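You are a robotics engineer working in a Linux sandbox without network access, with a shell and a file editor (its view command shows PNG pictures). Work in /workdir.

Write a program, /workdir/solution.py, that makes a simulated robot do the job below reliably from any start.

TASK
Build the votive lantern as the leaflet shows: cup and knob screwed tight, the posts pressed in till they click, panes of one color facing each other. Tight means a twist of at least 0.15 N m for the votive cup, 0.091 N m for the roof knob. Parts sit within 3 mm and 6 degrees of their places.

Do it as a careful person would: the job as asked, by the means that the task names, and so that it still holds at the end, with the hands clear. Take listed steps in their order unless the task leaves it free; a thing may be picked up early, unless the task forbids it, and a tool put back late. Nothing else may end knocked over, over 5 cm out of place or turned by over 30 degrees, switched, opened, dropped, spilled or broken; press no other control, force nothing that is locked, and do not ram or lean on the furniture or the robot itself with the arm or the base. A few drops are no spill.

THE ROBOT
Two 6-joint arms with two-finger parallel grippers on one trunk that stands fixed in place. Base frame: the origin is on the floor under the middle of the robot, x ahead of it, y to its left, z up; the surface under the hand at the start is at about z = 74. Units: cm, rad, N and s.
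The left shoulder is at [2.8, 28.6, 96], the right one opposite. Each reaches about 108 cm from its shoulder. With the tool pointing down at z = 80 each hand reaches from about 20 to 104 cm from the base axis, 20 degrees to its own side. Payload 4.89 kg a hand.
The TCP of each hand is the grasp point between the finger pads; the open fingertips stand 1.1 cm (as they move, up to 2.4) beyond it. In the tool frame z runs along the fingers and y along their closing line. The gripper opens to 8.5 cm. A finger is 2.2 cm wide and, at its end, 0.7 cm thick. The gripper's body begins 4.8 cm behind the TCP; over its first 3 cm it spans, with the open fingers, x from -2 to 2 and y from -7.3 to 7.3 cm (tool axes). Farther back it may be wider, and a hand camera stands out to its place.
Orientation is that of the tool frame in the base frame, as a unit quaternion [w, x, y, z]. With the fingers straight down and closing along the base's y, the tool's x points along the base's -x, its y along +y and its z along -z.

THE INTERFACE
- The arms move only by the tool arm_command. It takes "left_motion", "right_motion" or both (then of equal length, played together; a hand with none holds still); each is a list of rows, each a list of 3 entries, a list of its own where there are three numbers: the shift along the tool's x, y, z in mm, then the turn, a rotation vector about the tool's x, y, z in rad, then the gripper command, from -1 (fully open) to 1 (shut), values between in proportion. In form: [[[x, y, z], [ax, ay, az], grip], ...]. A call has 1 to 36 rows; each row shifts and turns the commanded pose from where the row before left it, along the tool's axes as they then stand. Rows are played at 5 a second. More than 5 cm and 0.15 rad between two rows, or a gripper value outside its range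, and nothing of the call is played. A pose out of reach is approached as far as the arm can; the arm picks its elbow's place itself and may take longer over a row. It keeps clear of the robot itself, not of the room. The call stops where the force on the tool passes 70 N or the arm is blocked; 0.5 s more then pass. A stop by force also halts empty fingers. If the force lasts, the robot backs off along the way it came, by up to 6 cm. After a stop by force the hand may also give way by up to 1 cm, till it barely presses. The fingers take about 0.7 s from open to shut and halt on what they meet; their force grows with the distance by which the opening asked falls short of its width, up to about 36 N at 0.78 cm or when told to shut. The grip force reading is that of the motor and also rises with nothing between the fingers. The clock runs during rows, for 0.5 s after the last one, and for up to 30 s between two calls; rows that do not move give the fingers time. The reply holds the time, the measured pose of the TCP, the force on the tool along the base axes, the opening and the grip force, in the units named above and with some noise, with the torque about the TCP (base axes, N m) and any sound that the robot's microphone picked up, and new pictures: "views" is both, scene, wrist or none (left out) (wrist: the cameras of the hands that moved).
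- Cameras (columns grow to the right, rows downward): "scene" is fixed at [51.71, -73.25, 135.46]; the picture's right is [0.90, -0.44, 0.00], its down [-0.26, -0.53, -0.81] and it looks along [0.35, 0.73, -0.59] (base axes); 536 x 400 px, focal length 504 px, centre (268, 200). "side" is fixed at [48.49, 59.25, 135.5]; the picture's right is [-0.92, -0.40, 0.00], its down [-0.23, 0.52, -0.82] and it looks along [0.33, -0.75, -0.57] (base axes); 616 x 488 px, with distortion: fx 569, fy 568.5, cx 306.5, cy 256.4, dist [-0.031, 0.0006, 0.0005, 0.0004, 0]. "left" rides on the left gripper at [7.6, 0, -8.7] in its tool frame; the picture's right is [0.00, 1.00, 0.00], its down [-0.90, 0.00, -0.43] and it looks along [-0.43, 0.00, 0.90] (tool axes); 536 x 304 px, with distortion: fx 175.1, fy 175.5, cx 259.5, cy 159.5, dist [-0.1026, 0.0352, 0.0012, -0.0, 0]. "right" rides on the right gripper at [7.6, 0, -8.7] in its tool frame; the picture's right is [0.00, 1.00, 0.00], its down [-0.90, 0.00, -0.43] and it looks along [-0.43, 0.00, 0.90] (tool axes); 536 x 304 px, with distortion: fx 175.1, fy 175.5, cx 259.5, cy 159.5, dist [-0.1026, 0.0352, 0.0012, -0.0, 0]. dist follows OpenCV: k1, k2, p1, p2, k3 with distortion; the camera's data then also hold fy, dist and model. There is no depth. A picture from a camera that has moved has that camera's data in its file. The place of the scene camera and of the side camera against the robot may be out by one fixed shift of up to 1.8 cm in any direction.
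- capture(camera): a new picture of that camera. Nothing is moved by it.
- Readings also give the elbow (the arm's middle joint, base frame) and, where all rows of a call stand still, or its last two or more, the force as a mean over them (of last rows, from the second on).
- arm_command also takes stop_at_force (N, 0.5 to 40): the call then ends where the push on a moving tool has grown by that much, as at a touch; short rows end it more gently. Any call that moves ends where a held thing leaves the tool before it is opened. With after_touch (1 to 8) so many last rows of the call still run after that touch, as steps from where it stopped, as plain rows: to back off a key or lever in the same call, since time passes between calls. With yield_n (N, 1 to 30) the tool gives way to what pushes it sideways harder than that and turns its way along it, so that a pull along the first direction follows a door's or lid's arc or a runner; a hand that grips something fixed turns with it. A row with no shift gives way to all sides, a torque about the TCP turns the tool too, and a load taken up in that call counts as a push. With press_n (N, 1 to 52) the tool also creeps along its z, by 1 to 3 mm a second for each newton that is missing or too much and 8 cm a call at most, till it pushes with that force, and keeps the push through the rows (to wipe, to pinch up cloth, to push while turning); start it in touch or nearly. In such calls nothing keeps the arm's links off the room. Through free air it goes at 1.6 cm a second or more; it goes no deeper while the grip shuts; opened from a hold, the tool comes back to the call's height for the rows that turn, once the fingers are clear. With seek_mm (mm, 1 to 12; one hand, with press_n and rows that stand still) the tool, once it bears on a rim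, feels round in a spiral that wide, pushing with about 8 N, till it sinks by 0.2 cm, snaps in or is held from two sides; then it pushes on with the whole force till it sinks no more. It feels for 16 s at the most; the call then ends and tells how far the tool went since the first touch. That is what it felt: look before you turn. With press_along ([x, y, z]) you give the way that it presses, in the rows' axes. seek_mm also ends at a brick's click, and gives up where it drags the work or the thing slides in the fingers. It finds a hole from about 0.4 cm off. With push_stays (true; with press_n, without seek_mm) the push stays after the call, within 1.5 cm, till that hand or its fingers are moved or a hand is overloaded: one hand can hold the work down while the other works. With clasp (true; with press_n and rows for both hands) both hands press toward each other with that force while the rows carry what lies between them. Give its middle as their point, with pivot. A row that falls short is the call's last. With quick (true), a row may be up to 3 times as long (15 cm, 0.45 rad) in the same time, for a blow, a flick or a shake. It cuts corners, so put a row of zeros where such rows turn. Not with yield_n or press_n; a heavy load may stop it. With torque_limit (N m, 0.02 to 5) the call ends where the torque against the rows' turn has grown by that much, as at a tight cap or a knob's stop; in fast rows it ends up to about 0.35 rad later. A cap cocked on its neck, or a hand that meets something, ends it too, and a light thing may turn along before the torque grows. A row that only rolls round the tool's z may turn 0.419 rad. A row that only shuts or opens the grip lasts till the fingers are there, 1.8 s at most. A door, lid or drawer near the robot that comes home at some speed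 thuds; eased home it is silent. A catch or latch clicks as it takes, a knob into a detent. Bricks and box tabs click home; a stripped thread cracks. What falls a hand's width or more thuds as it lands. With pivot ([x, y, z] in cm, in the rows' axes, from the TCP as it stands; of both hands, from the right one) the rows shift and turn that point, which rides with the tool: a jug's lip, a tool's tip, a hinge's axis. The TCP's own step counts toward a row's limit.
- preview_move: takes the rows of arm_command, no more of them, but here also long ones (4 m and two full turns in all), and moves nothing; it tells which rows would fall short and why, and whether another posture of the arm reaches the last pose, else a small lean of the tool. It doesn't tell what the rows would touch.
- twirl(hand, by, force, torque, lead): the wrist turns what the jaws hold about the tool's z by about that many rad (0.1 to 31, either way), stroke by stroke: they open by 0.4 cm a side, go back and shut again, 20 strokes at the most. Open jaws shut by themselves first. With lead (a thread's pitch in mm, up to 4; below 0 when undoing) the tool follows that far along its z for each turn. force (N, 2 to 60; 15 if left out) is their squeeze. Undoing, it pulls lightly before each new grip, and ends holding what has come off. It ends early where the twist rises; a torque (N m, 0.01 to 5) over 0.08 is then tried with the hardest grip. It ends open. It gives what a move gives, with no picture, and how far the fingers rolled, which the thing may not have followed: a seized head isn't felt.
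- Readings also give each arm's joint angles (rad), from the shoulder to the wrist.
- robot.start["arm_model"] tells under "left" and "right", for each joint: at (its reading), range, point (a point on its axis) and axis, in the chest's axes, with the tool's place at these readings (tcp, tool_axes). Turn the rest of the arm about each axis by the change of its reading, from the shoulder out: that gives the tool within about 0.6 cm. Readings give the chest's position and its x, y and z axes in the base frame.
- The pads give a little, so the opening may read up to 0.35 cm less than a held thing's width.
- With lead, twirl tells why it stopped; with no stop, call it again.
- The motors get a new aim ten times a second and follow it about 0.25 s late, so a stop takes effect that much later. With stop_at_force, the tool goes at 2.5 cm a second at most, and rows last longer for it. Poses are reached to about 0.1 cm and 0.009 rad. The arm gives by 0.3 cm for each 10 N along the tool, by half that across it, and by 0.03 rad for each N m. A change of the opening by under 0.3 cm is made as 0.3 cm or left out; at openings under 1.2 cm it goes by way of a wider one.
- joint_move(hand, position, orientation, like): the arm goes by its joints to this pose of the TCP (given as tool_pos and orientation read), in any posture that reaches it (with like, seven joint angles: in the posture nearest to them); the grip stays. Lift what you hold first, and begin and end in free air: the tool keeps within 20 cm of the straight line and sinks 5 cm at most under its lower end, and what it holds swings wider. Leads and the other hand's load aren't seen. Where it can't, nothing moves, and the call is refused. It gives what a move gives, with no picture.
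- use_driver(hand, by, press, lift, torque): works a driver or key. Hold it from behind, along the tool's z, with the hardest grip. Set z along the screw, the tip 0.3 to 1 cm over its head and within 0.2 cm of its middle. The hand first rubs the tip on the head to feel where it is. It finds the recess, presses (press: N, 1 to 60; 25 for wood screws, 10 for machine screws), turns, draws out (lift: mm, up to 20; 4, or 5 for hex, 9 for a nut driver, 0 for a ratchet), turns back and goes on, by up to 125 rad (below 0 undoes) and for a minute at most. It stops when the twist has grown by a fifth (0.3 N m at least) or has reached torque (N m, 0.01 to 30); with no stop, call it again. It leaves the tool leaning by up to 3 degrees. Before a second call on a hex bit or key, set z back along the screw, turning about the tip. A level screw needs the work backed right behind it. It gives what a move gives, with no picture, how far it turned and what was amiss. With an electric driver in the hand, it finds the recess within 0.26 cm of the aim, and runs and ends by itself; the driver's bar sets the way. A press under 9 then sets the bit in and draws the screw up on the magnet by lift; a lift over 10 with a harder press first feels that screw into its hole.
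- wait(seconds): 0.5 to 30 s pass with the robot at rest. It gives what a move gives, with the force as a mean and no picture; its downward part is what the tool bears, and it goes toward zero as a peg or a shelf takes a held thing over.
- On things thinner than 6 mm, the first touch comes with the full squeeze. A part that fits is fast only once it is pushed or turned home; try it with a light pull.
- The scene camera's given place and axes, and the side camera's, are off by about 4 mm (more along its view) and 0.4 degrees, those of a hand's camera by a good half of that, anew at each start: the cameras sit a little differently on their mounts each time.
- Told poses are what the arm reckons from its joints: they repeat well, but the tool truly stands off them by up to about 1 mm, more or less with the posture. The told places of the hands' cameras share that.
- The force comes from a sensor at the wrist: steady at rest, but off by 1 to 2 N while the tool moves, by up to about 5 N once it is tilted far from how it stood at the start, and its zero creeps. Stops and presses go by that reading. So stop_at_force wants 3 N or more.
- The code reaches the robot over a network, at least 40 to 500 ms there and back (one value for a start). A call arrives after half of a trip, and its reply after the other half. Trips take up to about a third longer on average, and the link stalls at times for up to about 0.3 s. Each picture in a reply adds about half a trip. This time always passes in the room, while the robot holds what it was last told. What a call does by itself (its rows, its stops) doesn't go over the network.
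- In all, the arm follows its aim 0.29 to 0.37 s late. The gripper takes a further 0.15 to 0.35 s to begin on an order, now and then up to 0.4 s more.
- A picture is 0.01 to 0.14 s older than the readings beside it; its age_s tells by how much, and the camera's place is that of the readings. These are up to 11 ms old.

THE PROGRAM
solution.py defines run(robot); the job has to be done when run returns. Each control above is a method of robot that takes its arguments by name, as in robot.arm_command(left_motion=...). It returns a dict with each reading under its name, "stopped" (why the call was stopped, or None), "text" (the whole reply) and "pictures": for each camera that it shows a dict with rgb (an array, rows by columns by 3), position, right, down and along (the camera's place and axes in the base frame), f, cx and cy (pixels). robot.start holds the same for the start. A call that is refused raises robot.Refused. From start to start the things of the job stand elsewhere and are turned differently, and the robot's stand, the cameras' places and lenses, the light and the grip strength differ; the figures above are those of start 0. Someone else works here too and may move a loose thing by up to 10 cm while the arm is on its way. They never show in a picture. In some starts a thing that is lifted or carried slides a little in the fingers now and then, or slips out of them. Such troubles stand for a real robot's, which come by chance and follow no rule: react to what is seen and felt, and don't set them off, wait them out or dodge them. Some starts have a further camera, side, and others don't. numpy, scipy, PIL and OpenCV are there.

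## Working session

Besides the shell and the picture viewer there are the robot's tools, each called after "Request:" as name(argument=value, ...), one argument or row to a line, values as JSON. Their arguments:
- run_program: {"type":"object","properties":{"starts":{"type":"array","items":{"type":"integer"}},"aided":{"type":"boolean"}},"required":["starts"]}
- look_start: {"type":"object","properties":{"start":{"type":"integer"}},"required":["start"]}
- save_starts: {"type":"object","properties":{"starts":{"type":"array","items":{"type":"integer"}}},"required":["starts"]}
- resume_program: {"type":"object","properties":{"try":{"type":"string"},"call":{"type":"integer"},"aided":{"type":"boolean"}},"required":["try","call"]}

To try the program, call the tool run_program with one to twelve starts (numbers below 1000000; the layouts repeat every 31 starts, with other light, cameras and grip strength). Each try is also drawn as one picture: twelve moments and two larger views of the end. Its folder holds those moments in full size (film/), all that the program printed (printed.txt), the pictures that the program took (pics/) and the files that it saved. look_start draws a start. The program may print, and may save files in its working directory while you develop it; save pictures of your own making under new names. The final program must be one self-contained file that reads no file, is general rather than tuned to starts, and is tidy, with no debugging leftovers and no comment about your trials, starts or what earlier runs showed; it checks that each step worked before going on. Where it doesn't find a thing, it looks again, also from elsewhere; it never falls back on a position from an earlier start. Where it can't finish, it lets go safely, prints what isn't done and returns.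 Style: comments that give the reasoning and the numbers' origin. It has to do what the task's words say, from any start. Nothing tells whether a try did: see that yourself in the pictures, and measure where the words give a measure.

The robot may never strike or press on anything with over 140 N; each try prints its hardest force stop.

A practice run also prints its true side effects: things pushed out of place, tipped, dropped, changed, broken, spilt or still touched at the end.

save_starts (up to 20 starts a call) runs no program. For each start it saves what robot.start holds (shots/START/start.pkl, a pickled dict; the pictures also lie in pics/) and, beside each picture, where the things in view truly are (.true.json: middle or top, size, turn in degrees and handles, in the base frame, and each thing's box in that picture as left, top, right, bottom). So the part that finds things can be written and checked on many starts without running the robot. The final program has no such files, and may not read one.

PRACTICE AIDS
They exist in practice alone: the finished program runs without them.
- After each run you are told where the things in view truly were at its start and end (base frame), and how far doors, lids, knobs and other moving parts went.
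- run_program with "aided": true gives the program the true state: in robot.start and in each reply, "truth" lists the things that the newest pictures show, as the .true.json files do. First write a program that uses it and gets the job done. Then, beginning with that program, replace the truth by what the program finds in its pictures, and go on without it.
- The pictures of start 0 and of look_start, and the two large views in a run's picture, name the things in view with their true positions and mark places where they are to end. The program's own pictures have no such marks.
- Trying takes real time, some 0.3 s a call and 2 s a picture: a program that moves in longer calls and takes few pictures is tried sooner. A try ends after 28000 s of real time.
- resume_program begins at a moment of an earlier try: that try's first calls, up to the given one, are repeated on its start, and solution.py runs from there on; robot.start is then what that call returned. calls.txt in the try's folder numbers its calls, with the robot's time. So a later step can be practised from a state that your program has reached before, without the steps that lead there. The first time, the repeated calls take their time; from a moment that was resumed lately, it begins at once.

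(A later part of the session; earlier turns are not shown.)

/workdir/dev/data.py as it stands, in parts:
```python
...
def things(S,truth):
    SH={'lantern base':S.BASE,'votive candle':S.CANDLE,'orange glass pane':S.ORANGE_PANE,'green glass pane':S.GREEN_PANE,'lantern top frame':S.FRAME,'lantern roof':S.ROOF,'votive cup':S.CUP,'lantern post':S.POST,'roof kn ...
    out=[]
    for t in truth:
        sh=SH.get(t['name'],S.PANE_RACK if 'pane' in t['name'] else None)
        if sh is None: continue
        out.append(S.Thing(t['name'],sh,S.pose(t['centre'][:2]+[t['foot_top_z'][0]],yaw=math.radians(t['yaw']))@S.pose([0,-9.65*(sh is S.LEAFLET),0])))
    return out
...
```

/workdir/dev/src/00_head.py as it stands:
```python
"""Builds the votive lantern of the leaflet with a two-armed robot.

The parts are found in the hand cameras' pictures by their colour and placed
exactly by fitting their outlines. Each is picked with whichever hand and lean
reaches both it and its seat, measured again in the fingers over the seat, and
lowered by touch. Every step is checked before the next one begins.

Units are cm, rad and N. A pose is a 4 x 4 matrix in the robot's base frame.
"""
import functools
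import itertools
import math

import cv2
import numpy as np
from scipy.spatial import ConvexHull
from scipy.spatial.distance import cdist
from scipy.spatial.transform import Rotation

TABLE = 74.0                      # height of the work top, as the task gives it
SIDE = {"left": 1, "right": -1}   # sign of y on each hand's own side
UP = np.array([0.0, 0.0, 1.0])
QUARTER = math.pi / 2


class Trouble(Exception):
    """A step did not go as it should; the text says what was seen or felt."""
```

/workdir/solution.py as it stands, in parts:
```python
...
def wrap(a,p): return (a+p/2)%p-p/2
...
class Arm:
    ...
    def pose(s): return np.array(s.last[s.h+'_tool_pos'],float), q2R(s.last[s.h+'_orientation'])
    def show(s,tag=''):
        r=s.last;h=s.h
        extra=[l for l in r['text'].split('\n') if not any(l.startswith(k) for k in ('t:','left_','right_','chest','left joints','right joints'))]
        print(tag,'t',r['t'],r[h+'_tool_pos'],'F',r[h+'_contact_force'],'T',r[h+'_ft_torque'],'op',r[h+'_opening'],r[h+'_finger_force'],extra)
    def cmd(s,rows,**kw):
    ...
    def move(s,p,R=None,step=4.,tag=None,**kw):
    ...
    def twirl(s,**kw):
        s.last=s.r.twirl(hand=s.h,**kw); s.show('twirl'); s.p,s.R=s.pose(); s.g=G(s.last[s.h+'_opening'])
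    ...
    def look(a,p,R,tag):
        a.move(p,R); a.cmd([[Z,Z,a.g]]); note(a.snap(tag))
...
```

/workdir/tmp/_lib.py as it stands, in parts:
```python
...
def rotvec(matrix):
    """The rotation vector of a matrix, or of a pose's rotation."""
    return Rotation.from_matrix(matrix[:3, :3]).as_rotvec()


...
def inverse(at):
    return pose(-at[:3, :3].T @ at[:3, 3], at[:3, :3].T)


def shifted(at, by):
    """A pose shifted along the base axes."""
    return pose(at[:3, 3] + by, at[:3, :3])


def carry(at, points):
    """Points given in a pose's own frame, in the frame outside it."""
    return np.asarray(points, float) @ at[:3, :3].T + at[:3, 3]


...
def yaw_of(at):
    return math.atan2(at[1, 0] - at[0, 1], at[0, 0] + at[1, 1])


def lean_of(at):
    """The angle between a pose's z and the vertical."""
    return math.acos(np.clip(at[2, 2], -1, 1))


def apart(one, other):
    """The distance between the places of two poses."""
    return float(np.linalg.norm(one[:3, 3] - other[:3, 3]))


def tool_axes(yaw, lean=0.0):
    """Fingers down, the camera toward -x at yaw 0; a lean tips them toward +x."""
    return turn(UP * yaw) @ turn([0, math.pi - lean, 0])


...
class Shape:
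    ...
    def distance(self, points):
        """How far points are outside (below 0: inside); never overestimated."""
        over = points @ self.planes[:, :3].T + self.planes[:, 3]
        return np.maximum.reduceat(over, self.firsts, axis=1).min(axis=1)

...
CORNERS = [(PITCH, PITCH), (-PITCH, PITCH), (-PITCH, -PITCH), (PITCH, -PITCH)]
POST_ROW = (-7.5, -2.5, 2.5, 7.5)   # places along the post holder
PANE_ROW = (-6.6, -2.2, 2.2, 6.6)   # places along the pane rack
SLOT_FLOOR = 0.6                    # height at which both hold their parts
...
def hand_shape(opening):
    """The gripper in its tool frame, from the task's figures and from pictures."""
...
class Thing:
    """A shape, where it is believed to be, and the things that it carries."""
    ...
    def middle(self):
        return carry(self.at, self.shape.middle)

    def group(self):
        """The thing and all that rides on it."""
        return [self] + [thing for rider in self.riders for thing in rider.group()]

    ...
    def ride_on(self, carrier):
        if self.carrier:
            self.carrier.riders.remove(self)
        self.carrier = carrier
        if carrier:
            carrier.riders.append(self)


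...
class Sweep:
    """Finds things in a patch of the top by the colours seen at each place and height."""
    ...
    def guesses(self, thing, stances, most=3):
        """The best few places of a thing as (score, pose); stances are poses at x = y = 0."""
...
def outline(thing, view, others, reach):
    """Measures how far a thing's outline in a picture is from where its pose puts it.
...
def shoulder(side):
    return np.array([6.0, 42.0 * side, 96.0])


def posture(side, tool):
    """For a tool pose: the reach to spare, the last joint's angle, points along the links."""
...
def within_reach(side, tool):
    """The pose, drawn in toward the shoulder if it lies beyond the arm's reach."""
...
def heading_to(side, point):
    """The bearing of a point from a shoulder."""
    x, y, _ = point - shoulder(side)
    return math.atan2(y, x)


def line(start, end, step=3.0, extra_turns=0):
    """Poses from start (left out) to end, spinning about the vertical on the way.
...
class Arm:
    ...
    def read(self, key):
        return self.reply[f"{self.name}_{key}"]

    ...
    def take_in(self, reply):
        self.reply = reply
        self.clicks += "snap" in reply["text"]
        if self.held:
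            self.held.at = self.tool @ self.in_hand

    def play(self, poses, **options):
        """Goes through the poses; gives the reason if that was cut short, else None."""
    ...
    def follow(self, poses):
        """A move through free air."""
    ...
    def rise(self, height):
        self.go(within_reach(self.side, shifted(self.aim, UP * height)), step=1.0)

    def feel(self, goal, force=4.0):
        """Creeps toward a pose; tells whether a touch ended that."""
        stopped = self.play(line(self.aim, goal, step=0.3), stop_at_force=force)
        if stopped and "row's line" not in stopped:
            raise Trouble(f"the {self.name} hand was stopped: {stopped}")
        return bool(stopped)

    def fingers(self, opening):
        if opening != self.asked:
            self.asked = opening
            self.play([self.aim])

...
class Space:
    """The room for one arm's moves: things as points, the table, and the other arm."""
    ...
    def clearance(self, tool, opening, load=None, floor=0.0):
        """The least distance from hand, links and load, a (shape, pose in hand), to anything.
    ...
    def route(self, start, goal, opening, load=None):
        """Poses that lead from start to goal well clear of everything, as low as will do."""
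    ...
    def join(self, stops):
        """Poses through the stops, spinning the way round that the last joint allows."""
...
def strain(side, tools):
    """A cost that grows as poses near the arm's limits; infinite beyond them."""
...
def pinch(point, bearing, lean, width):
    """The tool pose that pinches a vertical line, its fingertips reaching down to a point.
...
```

```bash
cd /workdir; python3 - <<'E'
s=open('/workdir/dev/src/00_head.py').read()
s=s.replace("import functools\n","import collections\nimport functools\n")
open('/workdir/dev/src/00_head.py','w').write(s)
E
cat > dev/src/60_task.py <<'E'
# ---------------------------------------------------------------- the job

# A way to pinch an upright part: the point that the fingertips reach down to and the
# tool's bearings (both in the part's frame), the width between the pads, the opening
# asked, how far short of its seat the part must be let go, and a cost.
Hold = collections.namedtuple("Hold", "point bearings width asked short cost", defaults=(0, 0, 0))
ANY_WAY = np.arange(24) * math.pi / 12
ALONG, ACROSS = (0, math.pi), (QUARTER, -QUARTER)
PANE_HOLDS = [Hold((0, 0, 7.0), ALONG, 0.3),
              # By its edges, a pane is reached farther off, but the fingers meet the posts.
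              Hold((0, 0, 8.2), ACROSS, 7.6, asked=7.3, short=2.8, cost=5)]
HOLDS = {
    CUP: [Hold((0, 0, 1.0), ANY_WAY, 4.5)],
    CANDLE: [Hold((0, 0, 2.2), ANY_WAY, 3.8, asked=3.45)],   # wax gets half the squeeze
    POST: [Hold((0, 0, 7.1), ALONG + ACROSS, 1.6)],
    ORANGE_PANE: PANE_HOLDS,
    GREEN_PANE: PANE_HOLDS,
    FRAME: [Hold((0, 4.55 * s, 0.2), ALONG, 2.1) for s in (-1, 1)]
    + [Hold((4.55 * s, 0, 0.2), ACROSS, 2.1) for s in (-1, 1)],
    ROOF: [Hold((0, 0, 3.45), ANY_WAY, 3.4)],
    KNOB: [Hold((0, 0, 0.25), ANY_WAY, 2.55)]}
LEANS = (0, 0.15, -0.15, 0.3, -0.3, 0.45, -0.45, 0.6, -0.6, 0.75, -0.75, 0.9, -0.9)

# In how many ways a thing looks the same when turned about its z; 0 for round ones.
WAYS = {BASE: 4, CUP: 0, CANDLE: 0, POST: 4, ORANGE_PANE: 2, GREEN_PANE: 2, FRAME: 4, ROOF: 4,
        KNOB: 0, POST_HOLDER: 2, PANE_RACK: 1}

Grasp = collections.namedtuple("Grasp", "arm hold in_hand hover")


class Seat:
    """Where a part ends: a pose on a carrier.

    entry is the height over it at which the part is free to move sideways, and rest
    the height at which it lies before it is screwed or pressed home.
    """

    def __init__(self, carrier, local, entry, rest=0.0):
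        self.carrier, self.local, self.entry, self.rest = carrier, local, entry, rest

    def poses(self, shape):
        """All the poses in which a part is at home there."""
        ways = WAYS[shape] or 16
        return [self.carrier.at @ self.local @ pose(yaw=2 * math.pi * k / ways) for k in range(ways)]

    def nearest(self, part):
        """The pose at home that is most like the part's present one."""
        home = self.carrier.at @ self.local
        yaw = yaw_of(inverse(home) @ part.at)
        ways = WAYS[part.shape]
        return home @ pose(yaw=yaw - wrap(yaw, 2 * math.pi / ways) if ways else yaw)


def upright(shape):
    """The stances of a shape on its foot, 7.5 degrees apart."""
    ways = WAYS[shape]
    return [pose(UP * TABLE, yaw=k * math.pi / 24) for k in range(48 // ways if ways else 1)]


def patch_round(point, half):
    return np.array([point[:2] - half, point[:2] + half])


class Job:
    def __init__(self, robot):
        self.robot = robot
        self.arms = [Arm(robot, name) for name in SIDE]
        self.base = Thing("base", BASE)
        self.holder, self.rack = Thing("post holder", POST_HOLDER), Thing("pane rack", PANE_RACK)
        self.posts = [Thing("post", POST, pose([x, 0, SLOT_FLOOR])) for x in POST_ROW]
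        kinds = [("orange pane", ORANGE_PANE), ("green pane", GREEN_PANE)] * 2
        self.panes = [Thing(*kind, pose([0, y, SLOT_FLOOR])) for kind, y in zip(kinds, PANE_ROW)]
        for post, pane in zip(self.posts, self.panes):
            post.ride_on(self.holder)
            pane.ride_on(self.rack)
        self.cup, self.candle = Thing("cup", CUP), Thing("candle", CANDLE)
        self.frame, self.roof = Thing("frame", FRAME), Thing("roof", ROOF)
        self.knob, self.leaflet = Thing("knob", KNOB), Thing("leaflet", LEAFLET)
        self.known = []     # the things that have been found
        self.busy = None    # the arm that is not parked

    # ---- moving about

    def space(self, arm, *ignored):
        other = self.arms[1 - self.arms.index(arm)]
        return Space(arm.side, [thing for thing in self.known
                                if thing is not arm.held and thing not in ignored], other.tool)

    def travel(self, arm, goal):
        """Takes a hand to a pose; the other hand first gets out of the way."""
        if self.busy not in (arm, None):
            self.park(self.busy)
        self.busy = arm
        load = arm.held and (arm.held.shape, arm.in_hand)
        arm.follow(self.space(arm).route(arm.aim, goal, arm.opening, load))

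    @staticmethod
    def parking(arm):
        return pose([42, 50 * arm.side, 104], tool_axes(0))

    def park(self, arm):
        self.travel(arm, self.parking(arm))
        self.busy = None

    def view_from(self, arm, at):
        self.travel(arm, within_reach(arm.side, at))
        return arm.look(self.known)

    def arm_for(self, point):
        """The arm at work if a point lies well within its reach, else the nearer one."""
        return min(self.arms, key=lambda arm: np.linalg.norm(point - shoulder(arm.side))
                   - 8 * (arm is self.busy))

    # ---- finding things

    def overlaps(self, thing):
        """Whether a thing is believed to be inside another one."""
        inner = carry(thing.at, 0.7 * thing.shape.corners + 0.3 * thing.shape.middle)
        return any(other.shape.distance(carry(inverse(other.at), inner)).min() < -0.25
                   for other in self.known if other not in thing.group())

    def find(self, thing, sweep, stances=None):
        """Looks for a thing in a sweep; tells whether it was found, and then places it."""
        before, best, best_merit = thing.at, None, 0
        turning = 0.1 * bool(WAYS[thing.shape] or stances)
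        for score, at in sweep.guesses(thing, stances or upright(thing.shape)):
            thing.move(at)
            if score > 0.15 and not self.overlaps(thing):
                share, tried = fit(thing, sweep.views, self.known, (1, 1, 0, 0, 0, turning))
                if share > 0.3 and tried >= 15 and score * share > max(best_merit, 0.12):
                    best, best_merit = thing.at, score * share
        thing.move(before if best is None else best)
        if best is not None and thing not in self.known:
            self.known += thing.group()
        return best is not None

    def find_leaflet(self, views):
        """The leaflet is only in the way; its foot is sought facing the robot, behind the parts."""
        sweep = Sweep(views, WORK_AREA + [[26, 0], [4, 0]])
        stances = [pose(UP * TABLE, yaw=yaw) for yaw in np.arange(-2.7, -0.4, 0.087)]
        fits = []
        for _, at in sweep.guesses(Thing("foot", LEAFLET_FOOT), stances, most=6):
            self.leaflet.move(at)
            share, _ = fit(self.leaflet, views, self.known, (5, 2, 0, 0, 0, 0.1), reaches=(4, 4, 2, 1))
            fits.append((share, self.leaflet.at))
        share, self.leaflet.at = max(fits, key=lambda pair: pair[0])
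        if share > 0.3 and self.leaflet not in self.known:
            self.known.append(self.leaflet)

    def survey_views(self, places):
        """Pictures from over the tallest parts; places are x, y on the own side, and lean."""
        views = []
        for arm in sorted(self.arms, key=lambda arm: arm is not self.busy):
            arm.fingers(WIDE_OPEN)
            for x, y, lean in places:
                views.append(self.view_from(arm, pose([x, y * arm.side, 101], tool_axes(0, lean))))
        return views

    def survey(self):
        """Finds everything, and learns how each camera sits on its hand."""
        self.busy = self.arms[1]
        self.park(self.arms[1])
        loose = [self.base, self.rack, self.holder, self.roof, self.frame,
                 self.candle, self.cup, self.knob]
        views = []
        for places in ([(62, 30, 0), (82, 30, 0), (80, 6, 0.2), (60, 5, 0)],
                       [(50, 20, 0), (72, 44, 0), (82, 18, 0.4), (70, -8, 0)]):
            views += self.survey_views(places)
            sweep = Sweep(views, WORK_AREA)
            missing = [thing.name for thing in loose
                       if thing not in self.known and not self.find(thing, sweep)]
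            self.find_leaflet(views)
            if not missing:
                break
        else:
            raise Trouble("not found: " + ", ".join(missing))
        for arm in self.arms[::-1]:
            self.calibrate(arm)

    def calibrate(self, arm):
        """An offset of the camera turns with the wrist and the base does not, which tells them apart."""
        for _ in range(3):
            heading = heading_to(arm.side, self.base.middle())
            over = self.base.at[:3, 3] + UP * 17.5
            views = [self.view_from(arm, pose(over, tool_axes(heading + yaw))) for yaw in (-1.5, 0, 1.5)]
            arm.camera.mount = np.eye(4)
            # The task puts the mount's error at about 2 mm and 0.2 degrees.
            fit(self.base, views, self.known, (1, 1, 0, 0, 0, 0.1), reaches=(1, 0.5, 0.3, 0.2, 0.15),
                mount=(0.2, 0.2, 0.15, 0.004, 0.004, 0.004))
            if all(self.seen(self.base, view) for view in views):
                return
            arm.camera.mount = np.eye(4)
            self.find_again(self.base, views[-1])
        raise Trouble(f"the {arm.name} camera could not be calibrated on the base")

    def seen(self, thing, view, reach=0.3):
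        """Whether a view shows a thing where it is believed; None if it can't tell."""
        offsets = np.concatenate([outline(part, view, self.known, reach)[2] for part in thing.group()])
        return None if len(offsets) < 15 else bool(np.mean(~np.isnan(offsets)) > 0.4)

    def refit(self, thing, view, play=0.4):
        """Corrects a thing's place from one view; tells how much outline confirmed it."""
        before = thing.at
        share, tried = fit(thing, [view], self.known,
                           (play, play, 0, 0, 0, 0.1 * play * bool(WAYS[thing.shape])),
                           reaches=(0.7, 0.4, 0.2, 0.15))
        if share > 0.35 and tried >= 15:
            return share * tried
        thing.move(before)
        return 0

    def find_again(self, thing, view):
        """Looks for a thing that is not where it was: in a view at hand, from above, then all over."""
        print(f"The {thing.name} is not where it was; looking for it.")
        near = patch_round(thing.middle(), 13 + thing.shape.radius)
        if self.find(thing, Sweep([view], near)):
            return
        arm = self.busy
        heading = heading_to(arm.side, thing.middle())
        views = [self.view_from(arm, pose(thing.middle() * [1, 1, 0] + UP * 101, tool_axes(heading + yaw)))
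                 for yaw in (-1.2, 0, 1.2)]
        if self.find(thing, Sweep(views, near)):
            return
        if not arm.held:
            views = self.survey_views([(62, 30, 0), (82, 30, 0), (80, 6, 0.2), (60, 5, 0)])
            if self.find(thing, Sweep(views, WORK_AREA)):
                return
        raise Trouble(f"the {thing.name} was not found")

    # ---- picking

    def seat_cost(self, space, goal, hold, seat):
        """The cost of a tool pose at a seat, by the room that the opening fingers have."""
        gap = min(space.clearance(shifted(goal, UP * height), min(hold.width + 1.2, WIDE_OPEN))
                  for height in (0, 1.5, 3))
        return math.inf if gap < 0.08 else 2 * max(0.8 - gap, 0)

    def pick_cost(self, space, own, tool, hold, hover):
        gap_open = min(hold.width + 2.0, WIDE_OPEN)
        way = [shifted(tool, UP * height) for height in np.linspace(0, hover, 4)]
        gap = min([space.clearance(at, gap_open, floor=0.6) for at in way]
                  + [space.clearance(way[-1], WIDE_OPEN) - 0.5])
        if gap < 0.25 or min(own.gap(hand_shape(gap_open), at) for at in way) < 0.1:
            return math.inf
        return 2 * max(1.2 - gap, 0)

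    def choose_grasp(self, part, seat):
        """The hand and hold that reach both a part and its seat most easily."""
        top = carry(part.at, part.shape.corners)[:, 2].max()
        homes = seat.poses(part.shape)
        options = []
        for arm, hold, lean in itertools.product(self.arms, HOLDS[part.shape], LEANS):
            point = carry(part.at, hold.point)
            hover = top - point[2] + 2.5
            for bearing in hold.bearings:
                tool = pinch(point, yaw_of(part.at) + bearing, lean, hold.width)
                cost = strain(arm.side, [tool, shifted(tool, UP * hover)])
                if cost < math.inf:
                    cost += hold.cost + 0.3 * (arm is not self.busy)
                    cost += 0.02 * max(-arm.side * point[1], 0)   # reaching across the other arm
                    options.append((cost, Grasp(arm, hold, inverse(tool) @ part.at, hover), tool))
        spaces = {arm: Space(arm.side, [thing for thing in self.known if thing is not part],
                             self.parking(other)) for arm, other in zip(self.arms, self.arms[::-1])}
        own = Space(1, [part], self.arms[1].tool)
        best, least = None, math.inf
        for cost, grasp, tool in sorted(options, key=lambda option: option[0]):
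            if cost > least:
                break
            cost += self.pick_cost(spaces[grasp.arm], own, tool, grasp.hold, grasp.hover)
            if cost < least:
                cost += self.choose_home(spaces[grasp.arm], grasp.hold, grasp.in_hand, seat, homes, tool)[0]
            if cost < least:
                best, least = grasp, cost
        if best is None:
            raise Trouble(f"no hand can take the {part.name} to its place")
        return best

    def choose_home(self, space, hold, in_hand, seat, homes, start):
        """The cheapest of a seat's poses for a part held in this way, as (cost, pose)."""
        options = []
        for home in homes:
            goal = shifted(home @ inverse(in_hand), UP * hold.short)
            cost = strain(space.side, [goal, shifted(goal, UP * (seat.entry - hold.short + 2))])
            options.append((cost + 0.1 * np.linalg.norm(rotvec(inverse(start) @ goal)), goal, home))
        best = (math.inf, None)
        for cost, goal, home in sorted(options, key=lambda option: option[0]):
            if cost >= best[0]:
                break
            cost += self.seat_cost(space, goal, hold, seat)
            if cost < best[0]:
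                best = (cost, home)
        return best

    def pick(self, part, seat):
        """Takes a part in the fingers and lifts it clear; gives the grasp."""
        for _ in range(5):
            grasp = self.choose_grasp(part, seat)
            arm, planned = grasp.arm, part.at
            arm.fingers(WIDE_OPEN)
            view = self.view_from(arm, shifted(planned @ inverse(grasp.in_hand), UP * grasp.hover))
            whole = part.carrier or part
            if not (self.refit(whole, view) and self.refit(part, view, play=0.15)):
                self.find_again(whole, view)
            elif apart(planned, part.at) < 1.0:
                break
        else:
            raise Trouble(f"the {part.name} could not be made out from close by")
        tool = part.at @ inverse(grasp.in_hand)
        arm.fingers(min(grasp.hold.width + 2.0, WIDE_OPEN))
        arm.go(shifted(tool, UP * grasp.hover))
        if arm.feel(tool, force=5) and apart(arm.tool, tool) > 0.4:
            arm.rise(grasp.hover)
            raise Trouble(f"the fingers met something over the {part.name}")
        arm.fingers(grasp.hold.asked)
        if abs(arm.opening - grasp.hold.width) > min(0.45, 0.6 * grasp.hold.width):
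            width = arm.opening
            arm.fingers(min(grasp.hold.width + 2.0, WIDE_OPEN))
            arm.rise(grasp.hover)
            raise Trouble(f"the fingers closed to {width} cm on the {part.name}")
        arm.held, arm.in_hand = part, grasp.in_hand
        part.ride_on(None)
        arm.rise(3.5)
        return grasp

    # ---- placing

    def measure_held(self, arm, view):
        """Corrects the pose of the held part: it can slide and swing between the pads."""
        part = arm.held
        twist = 0.05 if part.shape is ROOF else 0.004   # its round boss can turn between them
        share, tried = fit(part, [view], self.known, (0.3, 0.04, 0.15, 0.004, 0.03, twist),
                           axes=arm.tool[:3, :3], reaches=(0.8, 0.4, 0.2, 0.15))
        if share > 0.3 and tried >= 10:
            arm.in_hand = inverse(arm.tool) @ part.at
        part.at = arm.tool @ arm.in_hand

    def line_up(self, grasp, seat):
        """Brings the held part over its seat by sight; gives the tool's pose at the seat."""
        arm, part = grasp.arm, grasp.arm.held
        gap, sighted = 2.0, False
        for _ in range(6):
            _, home = self.choose_home(self.space(arm), grasp.hold, arm.in_hand, seat,
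                                       seat.poses(part.shape), arm.aim)
            if home is None:
                raise Trouble(f"the {part.name} can't be brought to its place as it is held")
            hover = shifted(home @ inverse(arm.in_hand), UP * (seat.entry + gap))
            if not sighted and part.shape in (FRAME, ROOF):
                self.sight_past(arm, hover)
                sighted = True
                continue
            view = self.view_from(arm, hover)
            self.measure_held(arm, view)
            if not sighted and not self.refit(self.base, view):
                self.find_again(self.base, view)
                continue
            if seat.carrier is self.roof:
                self.refit(self.roof, view, play=0.15)
            goal = seat.nearest(part) @ inverse(arm.in_hand)
            error = inverse(arm.tool) @ shifted(goal, UP * (seat.entry + gap))
            if gap < 2 and np.linalg.norm(error[:3, 3]) < 0.2 and np.linalg.norm(rotvec(error)) < 0.02:
                return goal
            gap = 0.8
        raise Trouble(f"the {part.name} could not be lined up with its place")

    def sight_past(self, arm, hover):
        """A wide part hides the lantern under it, so that is looked at from beside."""
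        for aside in ([-9, 0, 0], [0, 13, 0], [0, -13, 0]):
            at = shifted(hover, (hover[:3, :3] @ aside) * [1, 1, 0] + UP * 2)
            if strain(arm.side, [at]) < math.inf and self.space(arm).clearance(
                    at, arm.opening, (arm.held.shape, arm.in_hand)) > 1:
                view = self.view_from(arm, at)
                self.measure_held(arm, view)
                if self.refit(self.base, view) > 40:
                    return
        self.find_again(self.base, arm.look(self.known))

    def place(self, grasp, seat):
        """Lowers the held part into its seat and lets go."""
        arm, part, short = grasp.arm, grasp.arm.held, grasp.hold.short
        for aside in ((0, 0), (0, 0), (0.15, 0), (-0.15, 0), (0, 0.12), (0, -0.12)):
            goal = self.line_up(grasp, seat)
            goal = shifted(goal, (goal[:3, :3] @ [*aside, 0]) * [1, 1, 0])
            hover = shifted(goal, UP * (seat.entry + 0.8))
            arm.go(hover)
            arm.feel(shifted(goal, UP * (short or -0.6)))
            height = arm.tool[2, 3] - goal[2, 3] - (short or seat.rest)
            if height < min(0.5, 0.6 * (seat.entry - seat.rest)):
                break
            print(f"The {part.name} stopped {height:.2f} cm over its seat; trying again.")
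            arm.go(hover, step=1.0)
        else:
            raise Trouble(f"the {part.name} does not go into its place")
        if part.shape is POST:
            self.push(arm, 20)
        self.release(arm, grasp.hold.width + 1.2)
        part.at = shifted(seat.nearest(part), UP * seat.rest)
        part.ride_on(seat.carrier)
        arm.rise(grasp.hover + 1)

    def release(self, arm, opening):
        arm.held = None
        arm.fingers(min(opening, WIDE_OPEN))

    def push(self, arm, force):
        """Presses down in small steps till a click or a force, then eases off."""
        clicks, start = arm.clicks, arm.aim
        for _ in range(12):
            # The arm gives about 5 mm for 10 N, so a step adds some 6 N.
            arm.play([shifted(arm.aim, -UP * 0.3)] * 2)
            if arm.clicks > clicks or arm.read("contact_force")[2] > force:
                break
        arm.play(line(arm.aim, shifted(start, UP * (arm.tool[2, 3] - start[2, 3] + 0.1)), 0.5))

    def install(self, part, seat):
        """Picks and places a part; after a mishap it is sought and taken again."""
        for attempt in range(5):
            try:
                self.place(self.pick(part, seat), seat)
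                return
            except Trouble as trouble:
                print(f"Trouble: {trouble}.")
                if attempt == 4 or any(arm.held for arm in self.arms):
                    raise

    def upright_pinch(self, point, width, bearings, leans, sweeps=(0,)):
        """The arm and pose that pinch a point on the lantern most easily."""
        options = []
        for (arm, other), bearing, lean in itertools.product(
                zip(self.arms, self.arms[::-1]), bearings, leans):
            tool = pinch(point, bearing, lean, width)
            cost = strain(arm.side, [tool, shifted(tool, UP * 3)]) + 0.3 * (arm is not self.busy)
            options.append((cost, arm, other, tool))
        for cost, arm, other, tool in sorted(options, key=lambda option: option[0]):
            space = Space(arm.side, self.known, self.parking(other))
            if cost < math.inf and space.clearance(shifted(tool, UP * 3), round(width + 1.2, 1)) > 0.2:
                return arm, tool
        raise Trouble("no hand reaches the lantern from above")

    def press_post(self, post, seat):
        """The grip slips at about 24 N, so a stiffer post is pressed on its shoulders."""
        for _ in range(3):
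            home = seat.nearest(post)
            arm, tool = self.upright_pinch(carry(home, UP * SHOULDER), 0.9,
                                           yaw_of(home) + np.arange(4) * QUARTER, LEANS)
            clicks = arm.clicks
            self.travel(arm, shifted(tool, UP * 3))
            arm.fingers(0.9)   # either side of the pin
            if arm.feel(shifted(tool, -UP * 0.5)):
                self.push(arm, 52)
            arm.rise(4)
            if arm.clicks > clicks:
                return
        raise Trouble("a post did not click")

    def screw(self, part, seat, torque):
        """Turns a part that lies on its thread till it is tight."""
        hold = HOLDS[part.shape][0]
        for _ in range(3):
            arm, tool = self.upright_pinch(carry(part.at, hold.point), hold.width, ANY_WAY, [0])
            arm.fingers(WIDE_OPEN)
            before = part.at
            view = self.view_from(arm, shifted(tool, UP * 5))
            if not self.refit(self.base, view):
                self.find_again(self.base, view)
            elif apart(before, part.at) < 1:
                break
        if seat.carrier is self.roof:
            self.refit(self.roof, view, play=0.15)
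        tool = shifted(tool, (part.at - before)[:3, 3])
        arm.fingers(hold.width + 1.6)
        arm.go(shifted(tool, UP * 3))
        arm.feel(tool)
        for _ in range(6):
            arm.take_in(self.robot.twirl(hand=arm.name, by=15, force=20, torque=torque, lead=1.0))
            arm.aim, arm.asked = arm.tool, arm.opening
            if "torque asked for" in (arm.reply["stopped"] or ""):
                break
        else:
            raise Trouble(f"the {part.name} did not come tight")
        part.at = seat.nearest(part)
        arm.fingers(WIDE_OPEN)
        arm.rise(5)

    # ---- the leaflet's steps

    def nearest_first(self, parts):
        return sorted(parts, key=lambda part: part.at[0, 3])

    def build(self):
        self.survey()
        seat = Seat(self.base, pose(UP * 3.0), entry=1.0, rest=0.3)
        self.install(self.cup, seat)
        self.screw(self.cup, seat, 0.21)
        self.install(self.candle, Seat(self.base, pose(UP * 4.6), entry=1.8))
        sockets = [Seat(self.base, pose([x, y, 1.8]), entry=1.2, rest=0.13) for x, y in CORNERS]
        sockets.sort(key=lambda seat: -(self.base.at @ seat.local)[0, 3])
        for post, seat in zip(self.nearest_first(self.posts), sockets):
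            clicks = sum(arm.clicks for arm in self.arms)
            self.install(post, seat)
            if sum(arm.clicks for arm in self.arms) == clicks:
                self.press_post(post, seat)
            post.at = seat.nearest(post)
        for shape, sides in ((ORANGE_PANE, (0, 2)), (GREEN_PANE, (1, 3))):
            panes = self.nearest_first([pane for pane in self.panes if pane.shape is shape])
            for pane, side in zip(panes, sides):
                self.install(pane, Seat(self.base, pose(yaw=side * QUARTER) @ pose([0, PITCH, 3.0]), entry=10.7))
        self.install(self.frame, Seat(self.base, pose(UP * 12.7), entry=1.0))
        self.install(self.roof, Seat(self.base, pose(UP * 13.2), entry=0.7))
        seat = Seat(self.roof, pose(UP * 4.8), entry=1.0, rest=0.5)
        self.install(self.knob, seat)
        self.screw(self.knob, seat, 0.135)
        self.park(self.busy)


def run(robot):
    job = Job(robot)
    try:
        job.build()
        print("The lantern is built.")
    except Trouble as trouble:
        print(f"Not done: {trouble}.")
E
cat > dev/rec.py <<'E'


# ======================= development recorder (not part of the solution) =======================
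import pickle as _pk, time as _tm, traceback as _tb, builtins as _bi
_EV=[]; _TR={}; _LOGF=open('trace.txt','w'); _N=[0]; _T=[0]
def _log(*a): _LOGF.write(f'[{_N[0]:3d} {_T[0]:5.0f}] '+' '.join(str(x) for x in a)+'\n'); _LOGF.flush()
def print(*a): _log('PRINT',*a); _bi.print(f'[{_N[0]}]',*a)
np.set_printoptions(precision=2,suppress=True,linewidth=200)
_NAME={'base':'lantern base','candle':'votive candle','orange pane':'orange glass pane','green pane':'green glass pane','frame':'lantern top frame','roof':'lantern roof','cup':'votive cup','post':'lantern post','knob':'roof knob','post holder':'lantern post holder','pane rack':'glass pane holder','leaflet':'lantern leaflet'}
_LAST=[[]]
class _Rob:
    def __init__(s,r): s._r=r; s.start=r.start; s.Refused=r.Refused
    def __getattr__(s,k):
        f=getattr(s._r,k)
        def g(**kw):
            r=f(**kw); _N[0]+=1; _T[0]=r.get('t',_T[0])
            if r.get('pictures'): _LAST[0]=r.get('truth',[])
            h=kw.get('hand') or ('left' if 'left_motion' in kw else 'right')
            ex=[l for l in r['text'].split('\n') if l and not l.startswith(('t:','left_','right_','chest','left joints','right joints','picture'))]
            if r['stopped'] and "row's line" in r['stopped']: ex=['touch']+[l for l in ex if "row's line" not in l]
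            if k!='capture' and (ex and not r.get('pictures') or r['stopped'] or k!='arm_command' or np.abs(r[h+'_contact_force']).max()>4): _log('   ',k[:5],h[0],r[h+'_tool_pos'],'F',r[h+'_contact_force'],'T',r[h+'_ft_torque'],'op',r[h+'_opening'],str(ex)[:330])
            return r
        return g
def _err(t):
    c=[x for x in _LAST[0] if x['name']==_NAME.get(t.name)]
    if not c: return 'no truth'
    m=t.middle(); x=min(c,key=lambda x:np.linalg.norm(np.array(x['centre'])-m)); w=WAYS.get(t.shape,1)
    return f"err {m-x['centre']} yaw {math.degrees(wrap(yaw_of(t.at)-math.radians(x['yaw']),2*math.pi/max(w,2))) if w else 0:.1f} tilt {math.degrees(lean_of(t.at)):.1f}/{x['tilt']}"
_fit=fit; _LF=[None]
def fit(*a,**k):
    r=_fit(*a,**k); _LF[0]=f'q {r[0]:.2f}/{r[1]}'; return r
def _wrap(cls,name,after=None,before=None):
    f=getattr(cls,name)
    def g(s,*a,**k):
        b=before(s,*a,**k) if before else None
        r=f(s,*a,**k)
        if after: after(s,r,b,*a,**k)
        return r
    setattr(cls,name,g)
def _looked(s,v,b,things):
    _EV.append(dict(n=_N[0],arm=s.name,picture=dict(s.reply['pictures'][s.name]),tool=s.tool,opening=s.opening,mount=s.camera.mount.copy(),truth=_LAST[0],held=s.held and s.held.name,things=[(t.name,t.at.copy()) for t in things]))
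    for x in _LAST[0]:
        k=x['name']; c=np.array(x['centre']); old=_TR.setdefault(k,[])
        if not any(np.linalg.norm(c-o)<0.6 for o in old):
            if len(old)>=(4 if k=='lantern post' else 2 if 'glass pane' in k and 'holder' not in k else 1) and not (s.held and _NAME[s.held.name]==k): _log('  TRUTH new place',k,x['centre'],x['yaw'],x['tilt'])
            old.append(c)
_wrap(Arm,'look',_looked)
_wrap(Job,'refit',lambda s,r,b,t,*a,**k:_log('  refit',t.name,_LF[0],'moved',(t.at-b)[:2,3],_err(t)),lambda s,t,*a,**k:t.at.copy())
_wrap(Job,'find',lambda s,r,b,t,*a,**k:_log('  find',t.name,r,t.middle(),_err(t) if len(s.known)>15 else ''))
def _mh(s,r,b,arm,*a,**k):
    d=inverse(b)@arm.in_hand; _log('  held',arm.held.name,_LF[0],'shift',arm.in_hand[:3,3]-b[:3,3],'rot',np.degrees(b[:3,:3]@rotvec(d)),_err(arm.held))
_wrap(Job,'measure_held',_mh,lambda s,arm,*a,**k:arm.in_hand.copy())
_wrap(Job,'calibrate',lambda s,r,b,arm:_log('CAL',arm.name,_LF[0],arm.camera.mount[:3,3],np.degrees(rotvec(arm.camera.mount)),_err(s.base)))
def _cg(s,g,b,part,*a,**k):
    t=part.at@inverse(g.in_hand); sp,ro,_=posture(g.arm.side,t)
    _log('GRASP',part.name,g.arm.name,part.middle(),f'w {g.hold.width} lean {math.pi-lean_of(t):.2f} spare {sp:.1f} roll {ro:.1f} cpu {_tm.process_time()-b:.1f}')
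_wrap(Job,'choose_grasp',_cg,lambda *a,**k:_tm.process_time())
_run=run
def run(robot):
    try: _run(_Rob(robot))
    except Exception: print('CRASH',_tb.format_exc()[-700:])
    finally:
        _log('cpu',_tm.process_time())
        for e in _EV: e['picture']['rgb']=cv2.imencode('.png',e['picture']['rgb'])[1]
        _pk.dump(_EV,open('looks.pkl','wb'))
E
cat > dev/build.sh <<'E'
#!/bin/sh
cd /workdir; cat dev/src/*.py > solution.py
[ "$1" = final ] || cat dev/rec.py >> solution.py
python3 -m py_compile solution.py && wc -l solution.py
E
chmod +x dev/build.sh; dev/build.sh
cat > tmp/plan1.py <<'E'
import sys,time,json; sys.path.insert(0,'dev'); from data import *
S=lib(); np.set_printoptions(precision=2,suppress=True,linewidth=200)
class R: pass
def setup(k):
    r=R(); r.start=pickle.load(open(f'shots/{k}/start.pkl','rb')); J=S.Job(r)
    tr={}
    for f in glob.glob(f'shots/{k}/pics/*.true.json'):
        for t in json.load(open(f))['things']: tr[(t['name'],tuple(t['centre']))]=t
    T=things(S,tr.values()); miss=[]
    for t in [J.base,J.holder,J.rack,J.cup,J.candle,J.frame,J.roof,J.knob,J.leaflet]:
        c=[x for x in T if x.shape is t.shape]
        if not c and t is J.rack:
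            P=sorted([x for x in T if 'pane' in x.name],key=lambda x:x.at[0,3])
            if len(P)==4: c=[S.Thing('',None,S.pose(np.mean([p.at[:3,3] for p in P],0)-[0,0,.6],P[0].at[:3,:3]))]
        if not c: miss.append(t.name); continue
        t.move(c[0].at); J.known+=t.group()
    return J,miss
if __name__=='__main__':
  for k in map(int,sys.argv[1:]):
    J,miss=setup(k); out=''; t0=time.time()
    def install(part,seat):
        global out
        if part not in J.known: return
        try:
            g=J.choose_grasp(part,seat); t=part.at@S.inverse(g.in_hand); arm=g.arm; J.busy=arm
            other=J.arms[1-J.arms.index(arm)]; sp=S.Space(arm.side,[x for x in J.known if x is not part],J.parking(other))
            c,home=J.choose_home(sp,g.hold,g.in_hand,seat,seat.poses(part.shape),t)
            out+=f' {part.name[:3]}:{arm.name[0]}{np.pi-S.lean_of(t):.2f}'+('E' if g.hold.short else '')
            S.Space(arm.side,J.known,J.parking(other)).route(J.parking(arm),S.shifted(t,S.UP*g.hover),8.5)
            sp.route(S.within_reach(arm.side,S.shifted(t,S.UP*3.5)),S.shifted(home@S.inverse(g.in_hand),S.UP*(seat.entry+2)),g.hold.width,(part.shape,g.in_hand))
        except S.Trouble as e: out+=f' {part.name} FAIL({str(e)[:12]})'
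        part.ride_on(seat.carrier); part.at=seat.nearest(part)
    J.install=install; J.survey=J.park=lambda *a:None; J.screw=J.press_post=lambda *a:None
    if 'base' in miss or 'roof' in miss: print(k,'miss',miss); continue
    J.build(); print(k,out,miss,round(time.time()-t0))
E
export OMP_NUM_THREADS=1 OPENBLAS_NUM_THREADS=1; (python3 tmp/plan1.py $(seq 0 15) > tmp/o1.txt 2>&1 & python3 tmp/plan1.py $(seq 16 30) > tmp/o2.txt 2>&1; wait); cat tmp/o1.txt tmp/o2.txt | sed 's/0\.00//g'
```

```text
1388 solution.py
0  cup:l can:r pos:r pos:r0.15 pos:l pos:l ora:r ora:r gre:r0.15 gre:r fra:r0.45 frame FAIL(no clear way) roo:r0.15 kno:l0.15 ['leaflet'] 9
1  cup:l can:l pos:l0.15 pos:l pos:l pos:l0.15 ora:r ora:r gre:r gre:r0.15E fra:l0.15 roo:r0.15 kno:r ['leaflet'] 10
2  cup:l can:r ora:r ora:r gre:r gre:r0.45 fra:r roo:r0.30 kno:r ['post holder', 'leaflet'] 11
3  cup:l can:r pos:l pos:l pos:l pos:l0.15 ora:r ora:r gre:r gre:r fra:l roo:r0.15 kno:r0.15 ['leaflet'] 10
4  cup:r can:r pos:l pos:l pos:l pos:l ora:r0.15 ora:r gre:r0.15 gre:r fra:l roo:r0.15 kno:l0.15 ['leaflet'] 9
5  cup:l0.15 can:l pos:l0.15 pos:l pos:l pos:l ora:r ora:r gre:r gre:r fra:l roo:r0.15 kno:r ['leaflet'] 13
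6  cup:l can:l pos:l pos:l pos:l pos:l0.15 ora:r ora:r gre:r gre:r fra:r roo:r kno:l0.45 ['leaflet'] 9
7  cup:l can:r pos:l pos:l pos:l pos:l0.15 ora:r ora:r gre:r gre:r fra:l roo:r kno:r0.15 ['leaflet'] 13
8  cup:l can:l pos:l pos:l pos:l pos:l0.15 ora:r ora:r gre:r gre:r0.45 fra:l roo:r0.45 kno:l0.30 ['leaflet'] 8
9  cup:l can:l ora:r ora:r gre:r gre:r0.15 fra:r roo:r kno:l0.15 ['post holder', 'leaflet'] 10
10  cup:r can:l pos:l0.15 pos:l0.30 pos:l pos:l0.15 ora:r0.15 ora:r gre:r0.15 gre:r fra:l0.30 roo:r0.30 kno:r ['leaflet'] 10
11  cup:r can:r0.15 pos:r pos:r pos:r pos:r0.15 ora:r ora:r gre:r gre:r fra:r0.15 roo:r kno:l ['leaflet'] 7
12  cup:l0.15 can:l pos:l pos:l pos:l pos:l ora:r ora:r gre:r gre:r0.15E fra:r0.15 roo:r0.15 kno:l ['leaflet'] 14
13  cup:l0.15 can:r pos:l pos:l pos:l pos:l ora:r0.15 ora:r0.15 gre:r0.15 gre:r0.45 fra:l0.30 roo:r0.30 kno:l ['leaflet'] 11
14  cup:r can:r0.15 pos:l0.15 pos:l pos:l pos:l ora:r ora:r gre:r gre:r fra:l roo:r0.15 kno:r ['leaflet'] 11
15  cup:l can:l pos:l0.15 pos:l pos:l pos:l0.15 ora:r ora:r gre:r gre:r fra:l0.15 roo:r0.15 kno:r ['leaflet'] 16
16  cup:r can:r pos:r pos:r pos:r pos:r0.15 ora:r ora:r gre:r gre:r fra:r0.30 roo:r0.15 kno:r ['leaflet'] 10
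17  cup:l can:l pos:l pos:l pos:l pos:l ora:l ora:r gre:r0.15 gre:r fra:l0.15 roo:r0.15 kno:r0.15 ['leaflet'] 10
18  cup:r can:r pos:l pos:l pos:l pos:l0.15 ora:r ora:r gre:r gre:r fra:l roo:r0.15 kno:r ['leaflet'] 14
19  cup:l can:l ora:r ora:r gre:r gre:r fra:l roo:r0.15 kno:r ['post holder', 'leaflet'] 12
20  cup:l can:l pos:l pos:l pos:l pos:l ora:r0.15 ora:r gre:r gre:r fra:l0.15 roo:r0.15 kno:l ['leaflet'] 15
21  cup:r can:r pos:r0.15 pos:l0.15 pos:l pos:l0.15 ora:r ora:r gre:r gre:r fra:l0.30 roo:r0.15 kno:r ['leaflet'] 8
22  cup:l can:r pos:l pos:l pos:l pos:l0.15 ora:r ora:r gre:r gre:r fra:l roo:r0.15 kno:r0.15 ['leaflet'] 5
23  cup:r can:r pos:r0.15 pos:l0.15 pos:l pos:l ora:r0.30 ora:r0.30E gre:r gre:r0.45E fra:l roo:l0.60 kno:l0.15 ['leaflet'] 10
24  cup:l can:r pos:l pos:l pos:l pos:l ora:r ora:r gre:r gre:r fra:l0.15 roo:r kno:r ['leaflet'] 11
25  cup:l can:l pos:r pos:l pos:l0.15 pos:l0.15 ora:r ora:r gre:r gre:r fra:r roo:r kno:r ['leaflet'] 10
26  cup:l can:l pos:l pos:l pos:l pos:l ora:r ora:r gre:r gre:r fra:l roo:r0.15 kno:l ['leaflet'] 17
27  cup:l0.15 can:l pos:l pos:l pos:l pos:l ora:r ora:r gre:r0.15 gre:r fra:l roo:r0.15 kno:r ['leaflet'] 15
28  cup:r can:r pos:r pos:r pos:r pos:l ora:r ora:r gre:r gre:r fra:l roo:r0.15 kno:r ['leaflet'] 13
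29  cup:l can:l pos:l pos:l pos:l pos:l ora:r ora:r gre:r gre:r fra:l roo:r0.15 kno:r ['leaflet'] 15
30  cup:r can:r pos:l pos:l pos:l pos:l ora:r ora:r gre:r gre:r fra:l roo:l0.30 kno:l ['leaflet'] 12
```

Request:
run_program(
  starts=[1,3],
  aided=true,
)

```text
start 1: the program ran to its end; ended at 99 s after 39 calls; force stops 0; side effects: none; picture: runs/011_start1/film.png
truly, at the start (base frame, cm): lantern base middle [78.2, -3.6, 76.0], turned -86.0 degrees; votive candle middle [57.8, -3.2, 76.1], turned 42.0 degrees; orange glass pane middle [83.4, -26.3, 79.3], turned -88.0 degrees; green glass pane middle [87.8, -26.2, 79.3], turned -88.0 degrees; orange glass pane middle [92.2, -26.0, 79.3], turned -88.0 degrees; green glass pane middle [96.6, -25.8, 79.3], turned -88.0 degrees; lantern top frame middle [94.2, 4.0, 74.6], turned -177.0 degrees; lantern roof middle [94.6, -10.9, 76.8], turned -100.0 degrees; votive cup middle [67.4, 28.2, 75.7], turned -28.0 degrees; lantern post middle [79.1, 25.2, 80.5], turned -27.0 degrees; lantern post middle [83.5, 22.9, 80.5], turned -27.0 degrees; lantern post middle [88.0, 20.6, 80.5], turned -27.0 degrees; lantern post middle [92.4, 18.3, 80.5], turned -27.0 degrees; roof knob middle [71.5, -15.9, 75.0], turned -114.0 degrees; glass pane holder middle [90.0, -26.1, 75.1], turned -88.0 degrees; lantern post holder middle [85.8, 21.7, 75.2], turned -27.0 degrees
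truly, at the end (base frame, cm): lantern base middle [78.2, -3.6, 76.0], turned -86.0 degrees; votive candle middle [57.8, -3.2, 76.1], turned 42.0 degrees; orange glass pane middle [83.4, -26.3, 79.3], turned -88.0 degrees; green glass pane middle [87.8, -26.2, 79.3], turned -88.0 degrees; orange glass pane middle [92.2, -26.0, 79.3], turned -88.0 degrees; green glass pane middle [96.6, -25.8, 79.3], turned -88.0 degrees; lantern top frame middle [94.2, 4.0, 74.6], turned -177.0 degrees; lantern roof middle [94.6, -10.9, 76.8], turned -100.0 degrees; votive cup middle [74.3, 15.7, 76.1], turned -55.0 degrees; lantern post middle [79.1, 25.2, 80.5], turned -27.0 degrees; lantern post middle [83.5, 22.9, 80.5], turned -27.0 degrees; lantern post middle [88.0, 20.6, 80.5], turned -27.0 degrees; lantern post middle [92.4, 18.3, 80.5], turned -27.0 degrees; roof knob middle [71.5, -15.9, 75.0], turned -114.0 degrees; lantern post holder middle [85.8, 21.7, 75.2], turned -27.0 degrees; lantern leaflet middle [112.3, 4.7, 87.3], turned -89.0 degrees
[39] Trouble: the left hand was stopped: stopped in row 9 (left hand): the held thing left the tool; the commanded pose is now the measured one.
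[39] Not done: the left hand was stopped: stopped in row 9 (left hand): the held thing left the tool; the commanded pose is now the measured one.

start 3: the program ran to its end; ended at 106 s after 44 calls; force stops 0; side effects: ln cup is still touched; picture: runs/011_start3/film.png
truly, at the start (base frame, cm): lantern base middle [61.3, -9.5, 76.0], turned -13.0 degrees; votive candle middle [87.7, -30.3, 76.1], turned 19.0 degrees; orange glass pane middle [64.6, -30.3, 79.3], turned -72.0 degrees; green glass pane middle [68.7, -28.9, 79.3], turned -72.0 degrees; orange glass pane middle [72.9, -27.6, 79.3], turned -72.0 degrees; green glass pane middle [77.1, -26.3, 79.3], turned -72.0 degrees; lantern top frame middle [90.0, 5.3, 74.6], turned -83.0 degrees; lantern roof middle [93.6, -10.0, 76.8], turned -75.0 degrees; votive cup middle [61.4, 7.7, 75.7], turned 132.0 degrees; lantern post middle [77.8, 22.2, 80.5], turned -22.0 degrees; lantern post middle [82.4, 20.4, 80.5], turned -22.0 degrees; lantern post middle [87.1, 18.5, 80.5], turned -22.0 degrees; lantern post middle [91.7, 16.7, 80.5], turned -22.0 degrees; roof knob middle [72.2, -16.0, 75.0], turned 165.0 degrees; glass pane holder middle [70.8, -28.3, 75.1], turned -72.0 degrees; lantern post holder middle [84.7, 19.5, 75.2], turned -22.0 degrees
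truly, at the end (base frame, cm): lantern base middle [61.3, -9.5, 76.0], turned -13.0 degrees; votive candle middle [87.7, -30.3, 76.1], turned 19.0 degrees; orange glass pane middle [64.6, -30.3, 79.3], turned -72.0 degrees; green glass pane middle [68.7, -28.9, 79.3], turned -72.0 degrees; orange glass pane middle [72.9, -27.6, 79.3], turned -72.0 degrees; green glass pane middle [77.1, -26.3, 79.3], turned -72.0 degrees; lantern top frame middle [90.0, 5.3, 74.6], turned -83.0 degrees; lantern roof middle [93.6, -10.0, 76.8], turned -75.0 degrees; votive cup middle [60.9, -9.4, 80.4], turned 140.0 degrees; lantern post middle [77.8, 22.2, 80.5], turned -22.0 degrees; lantern post middle [82.4, 20.4, 80.5], turned -22.0 degrees; lantern post middle [87.1, 18.5, 80.5], turned -22.0 degrees; lantern post middle [91.7, 16.7, 80.5], turned -22.0 degrees; roof knob middle [72.2, -16.0, 75.0], turned 165.0 degrees; glass pane holder middle [70.8, -28.3, 75.1], turned -72.0 degrees; lantern post holder middle [84.7, 19.5, 75.2], turned -22.0 degrees
[44] The base is not where it was; looking for it.
[44] CRASH ^^^^^^^^^^^^^^^
  File "solution.py", line 1359, in g
    r=f(s,*a,**k)
  File "solution.py", line 928, in find
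    for score, at in sweep.guesses(thing, stances or upright(thing.shape)):
                     ~~~~~~~~~~~~~^^^^^^^^^^^^^^^^^^^^^^^^^^^^^^^^^^^^^^^^
  File "solution.py", line 448, in guesses
    scores = np.array([self.match(thing, stance) for stance in stances])
                       ~~~~~~~~~~^^^^^^^^^^^^^^^
  File "solution.py", line 427, in match
    cells = np.arange(-count, count + 1) * self.CELL
            ~~~~~~~~~^^^^^^^^^^^^^^^^^^^
numpy._core._exceptions._ArrayMemoryError: Unable to allocate 2.84 EiB for an array with shape (409575437934197696,) and data type int64
```

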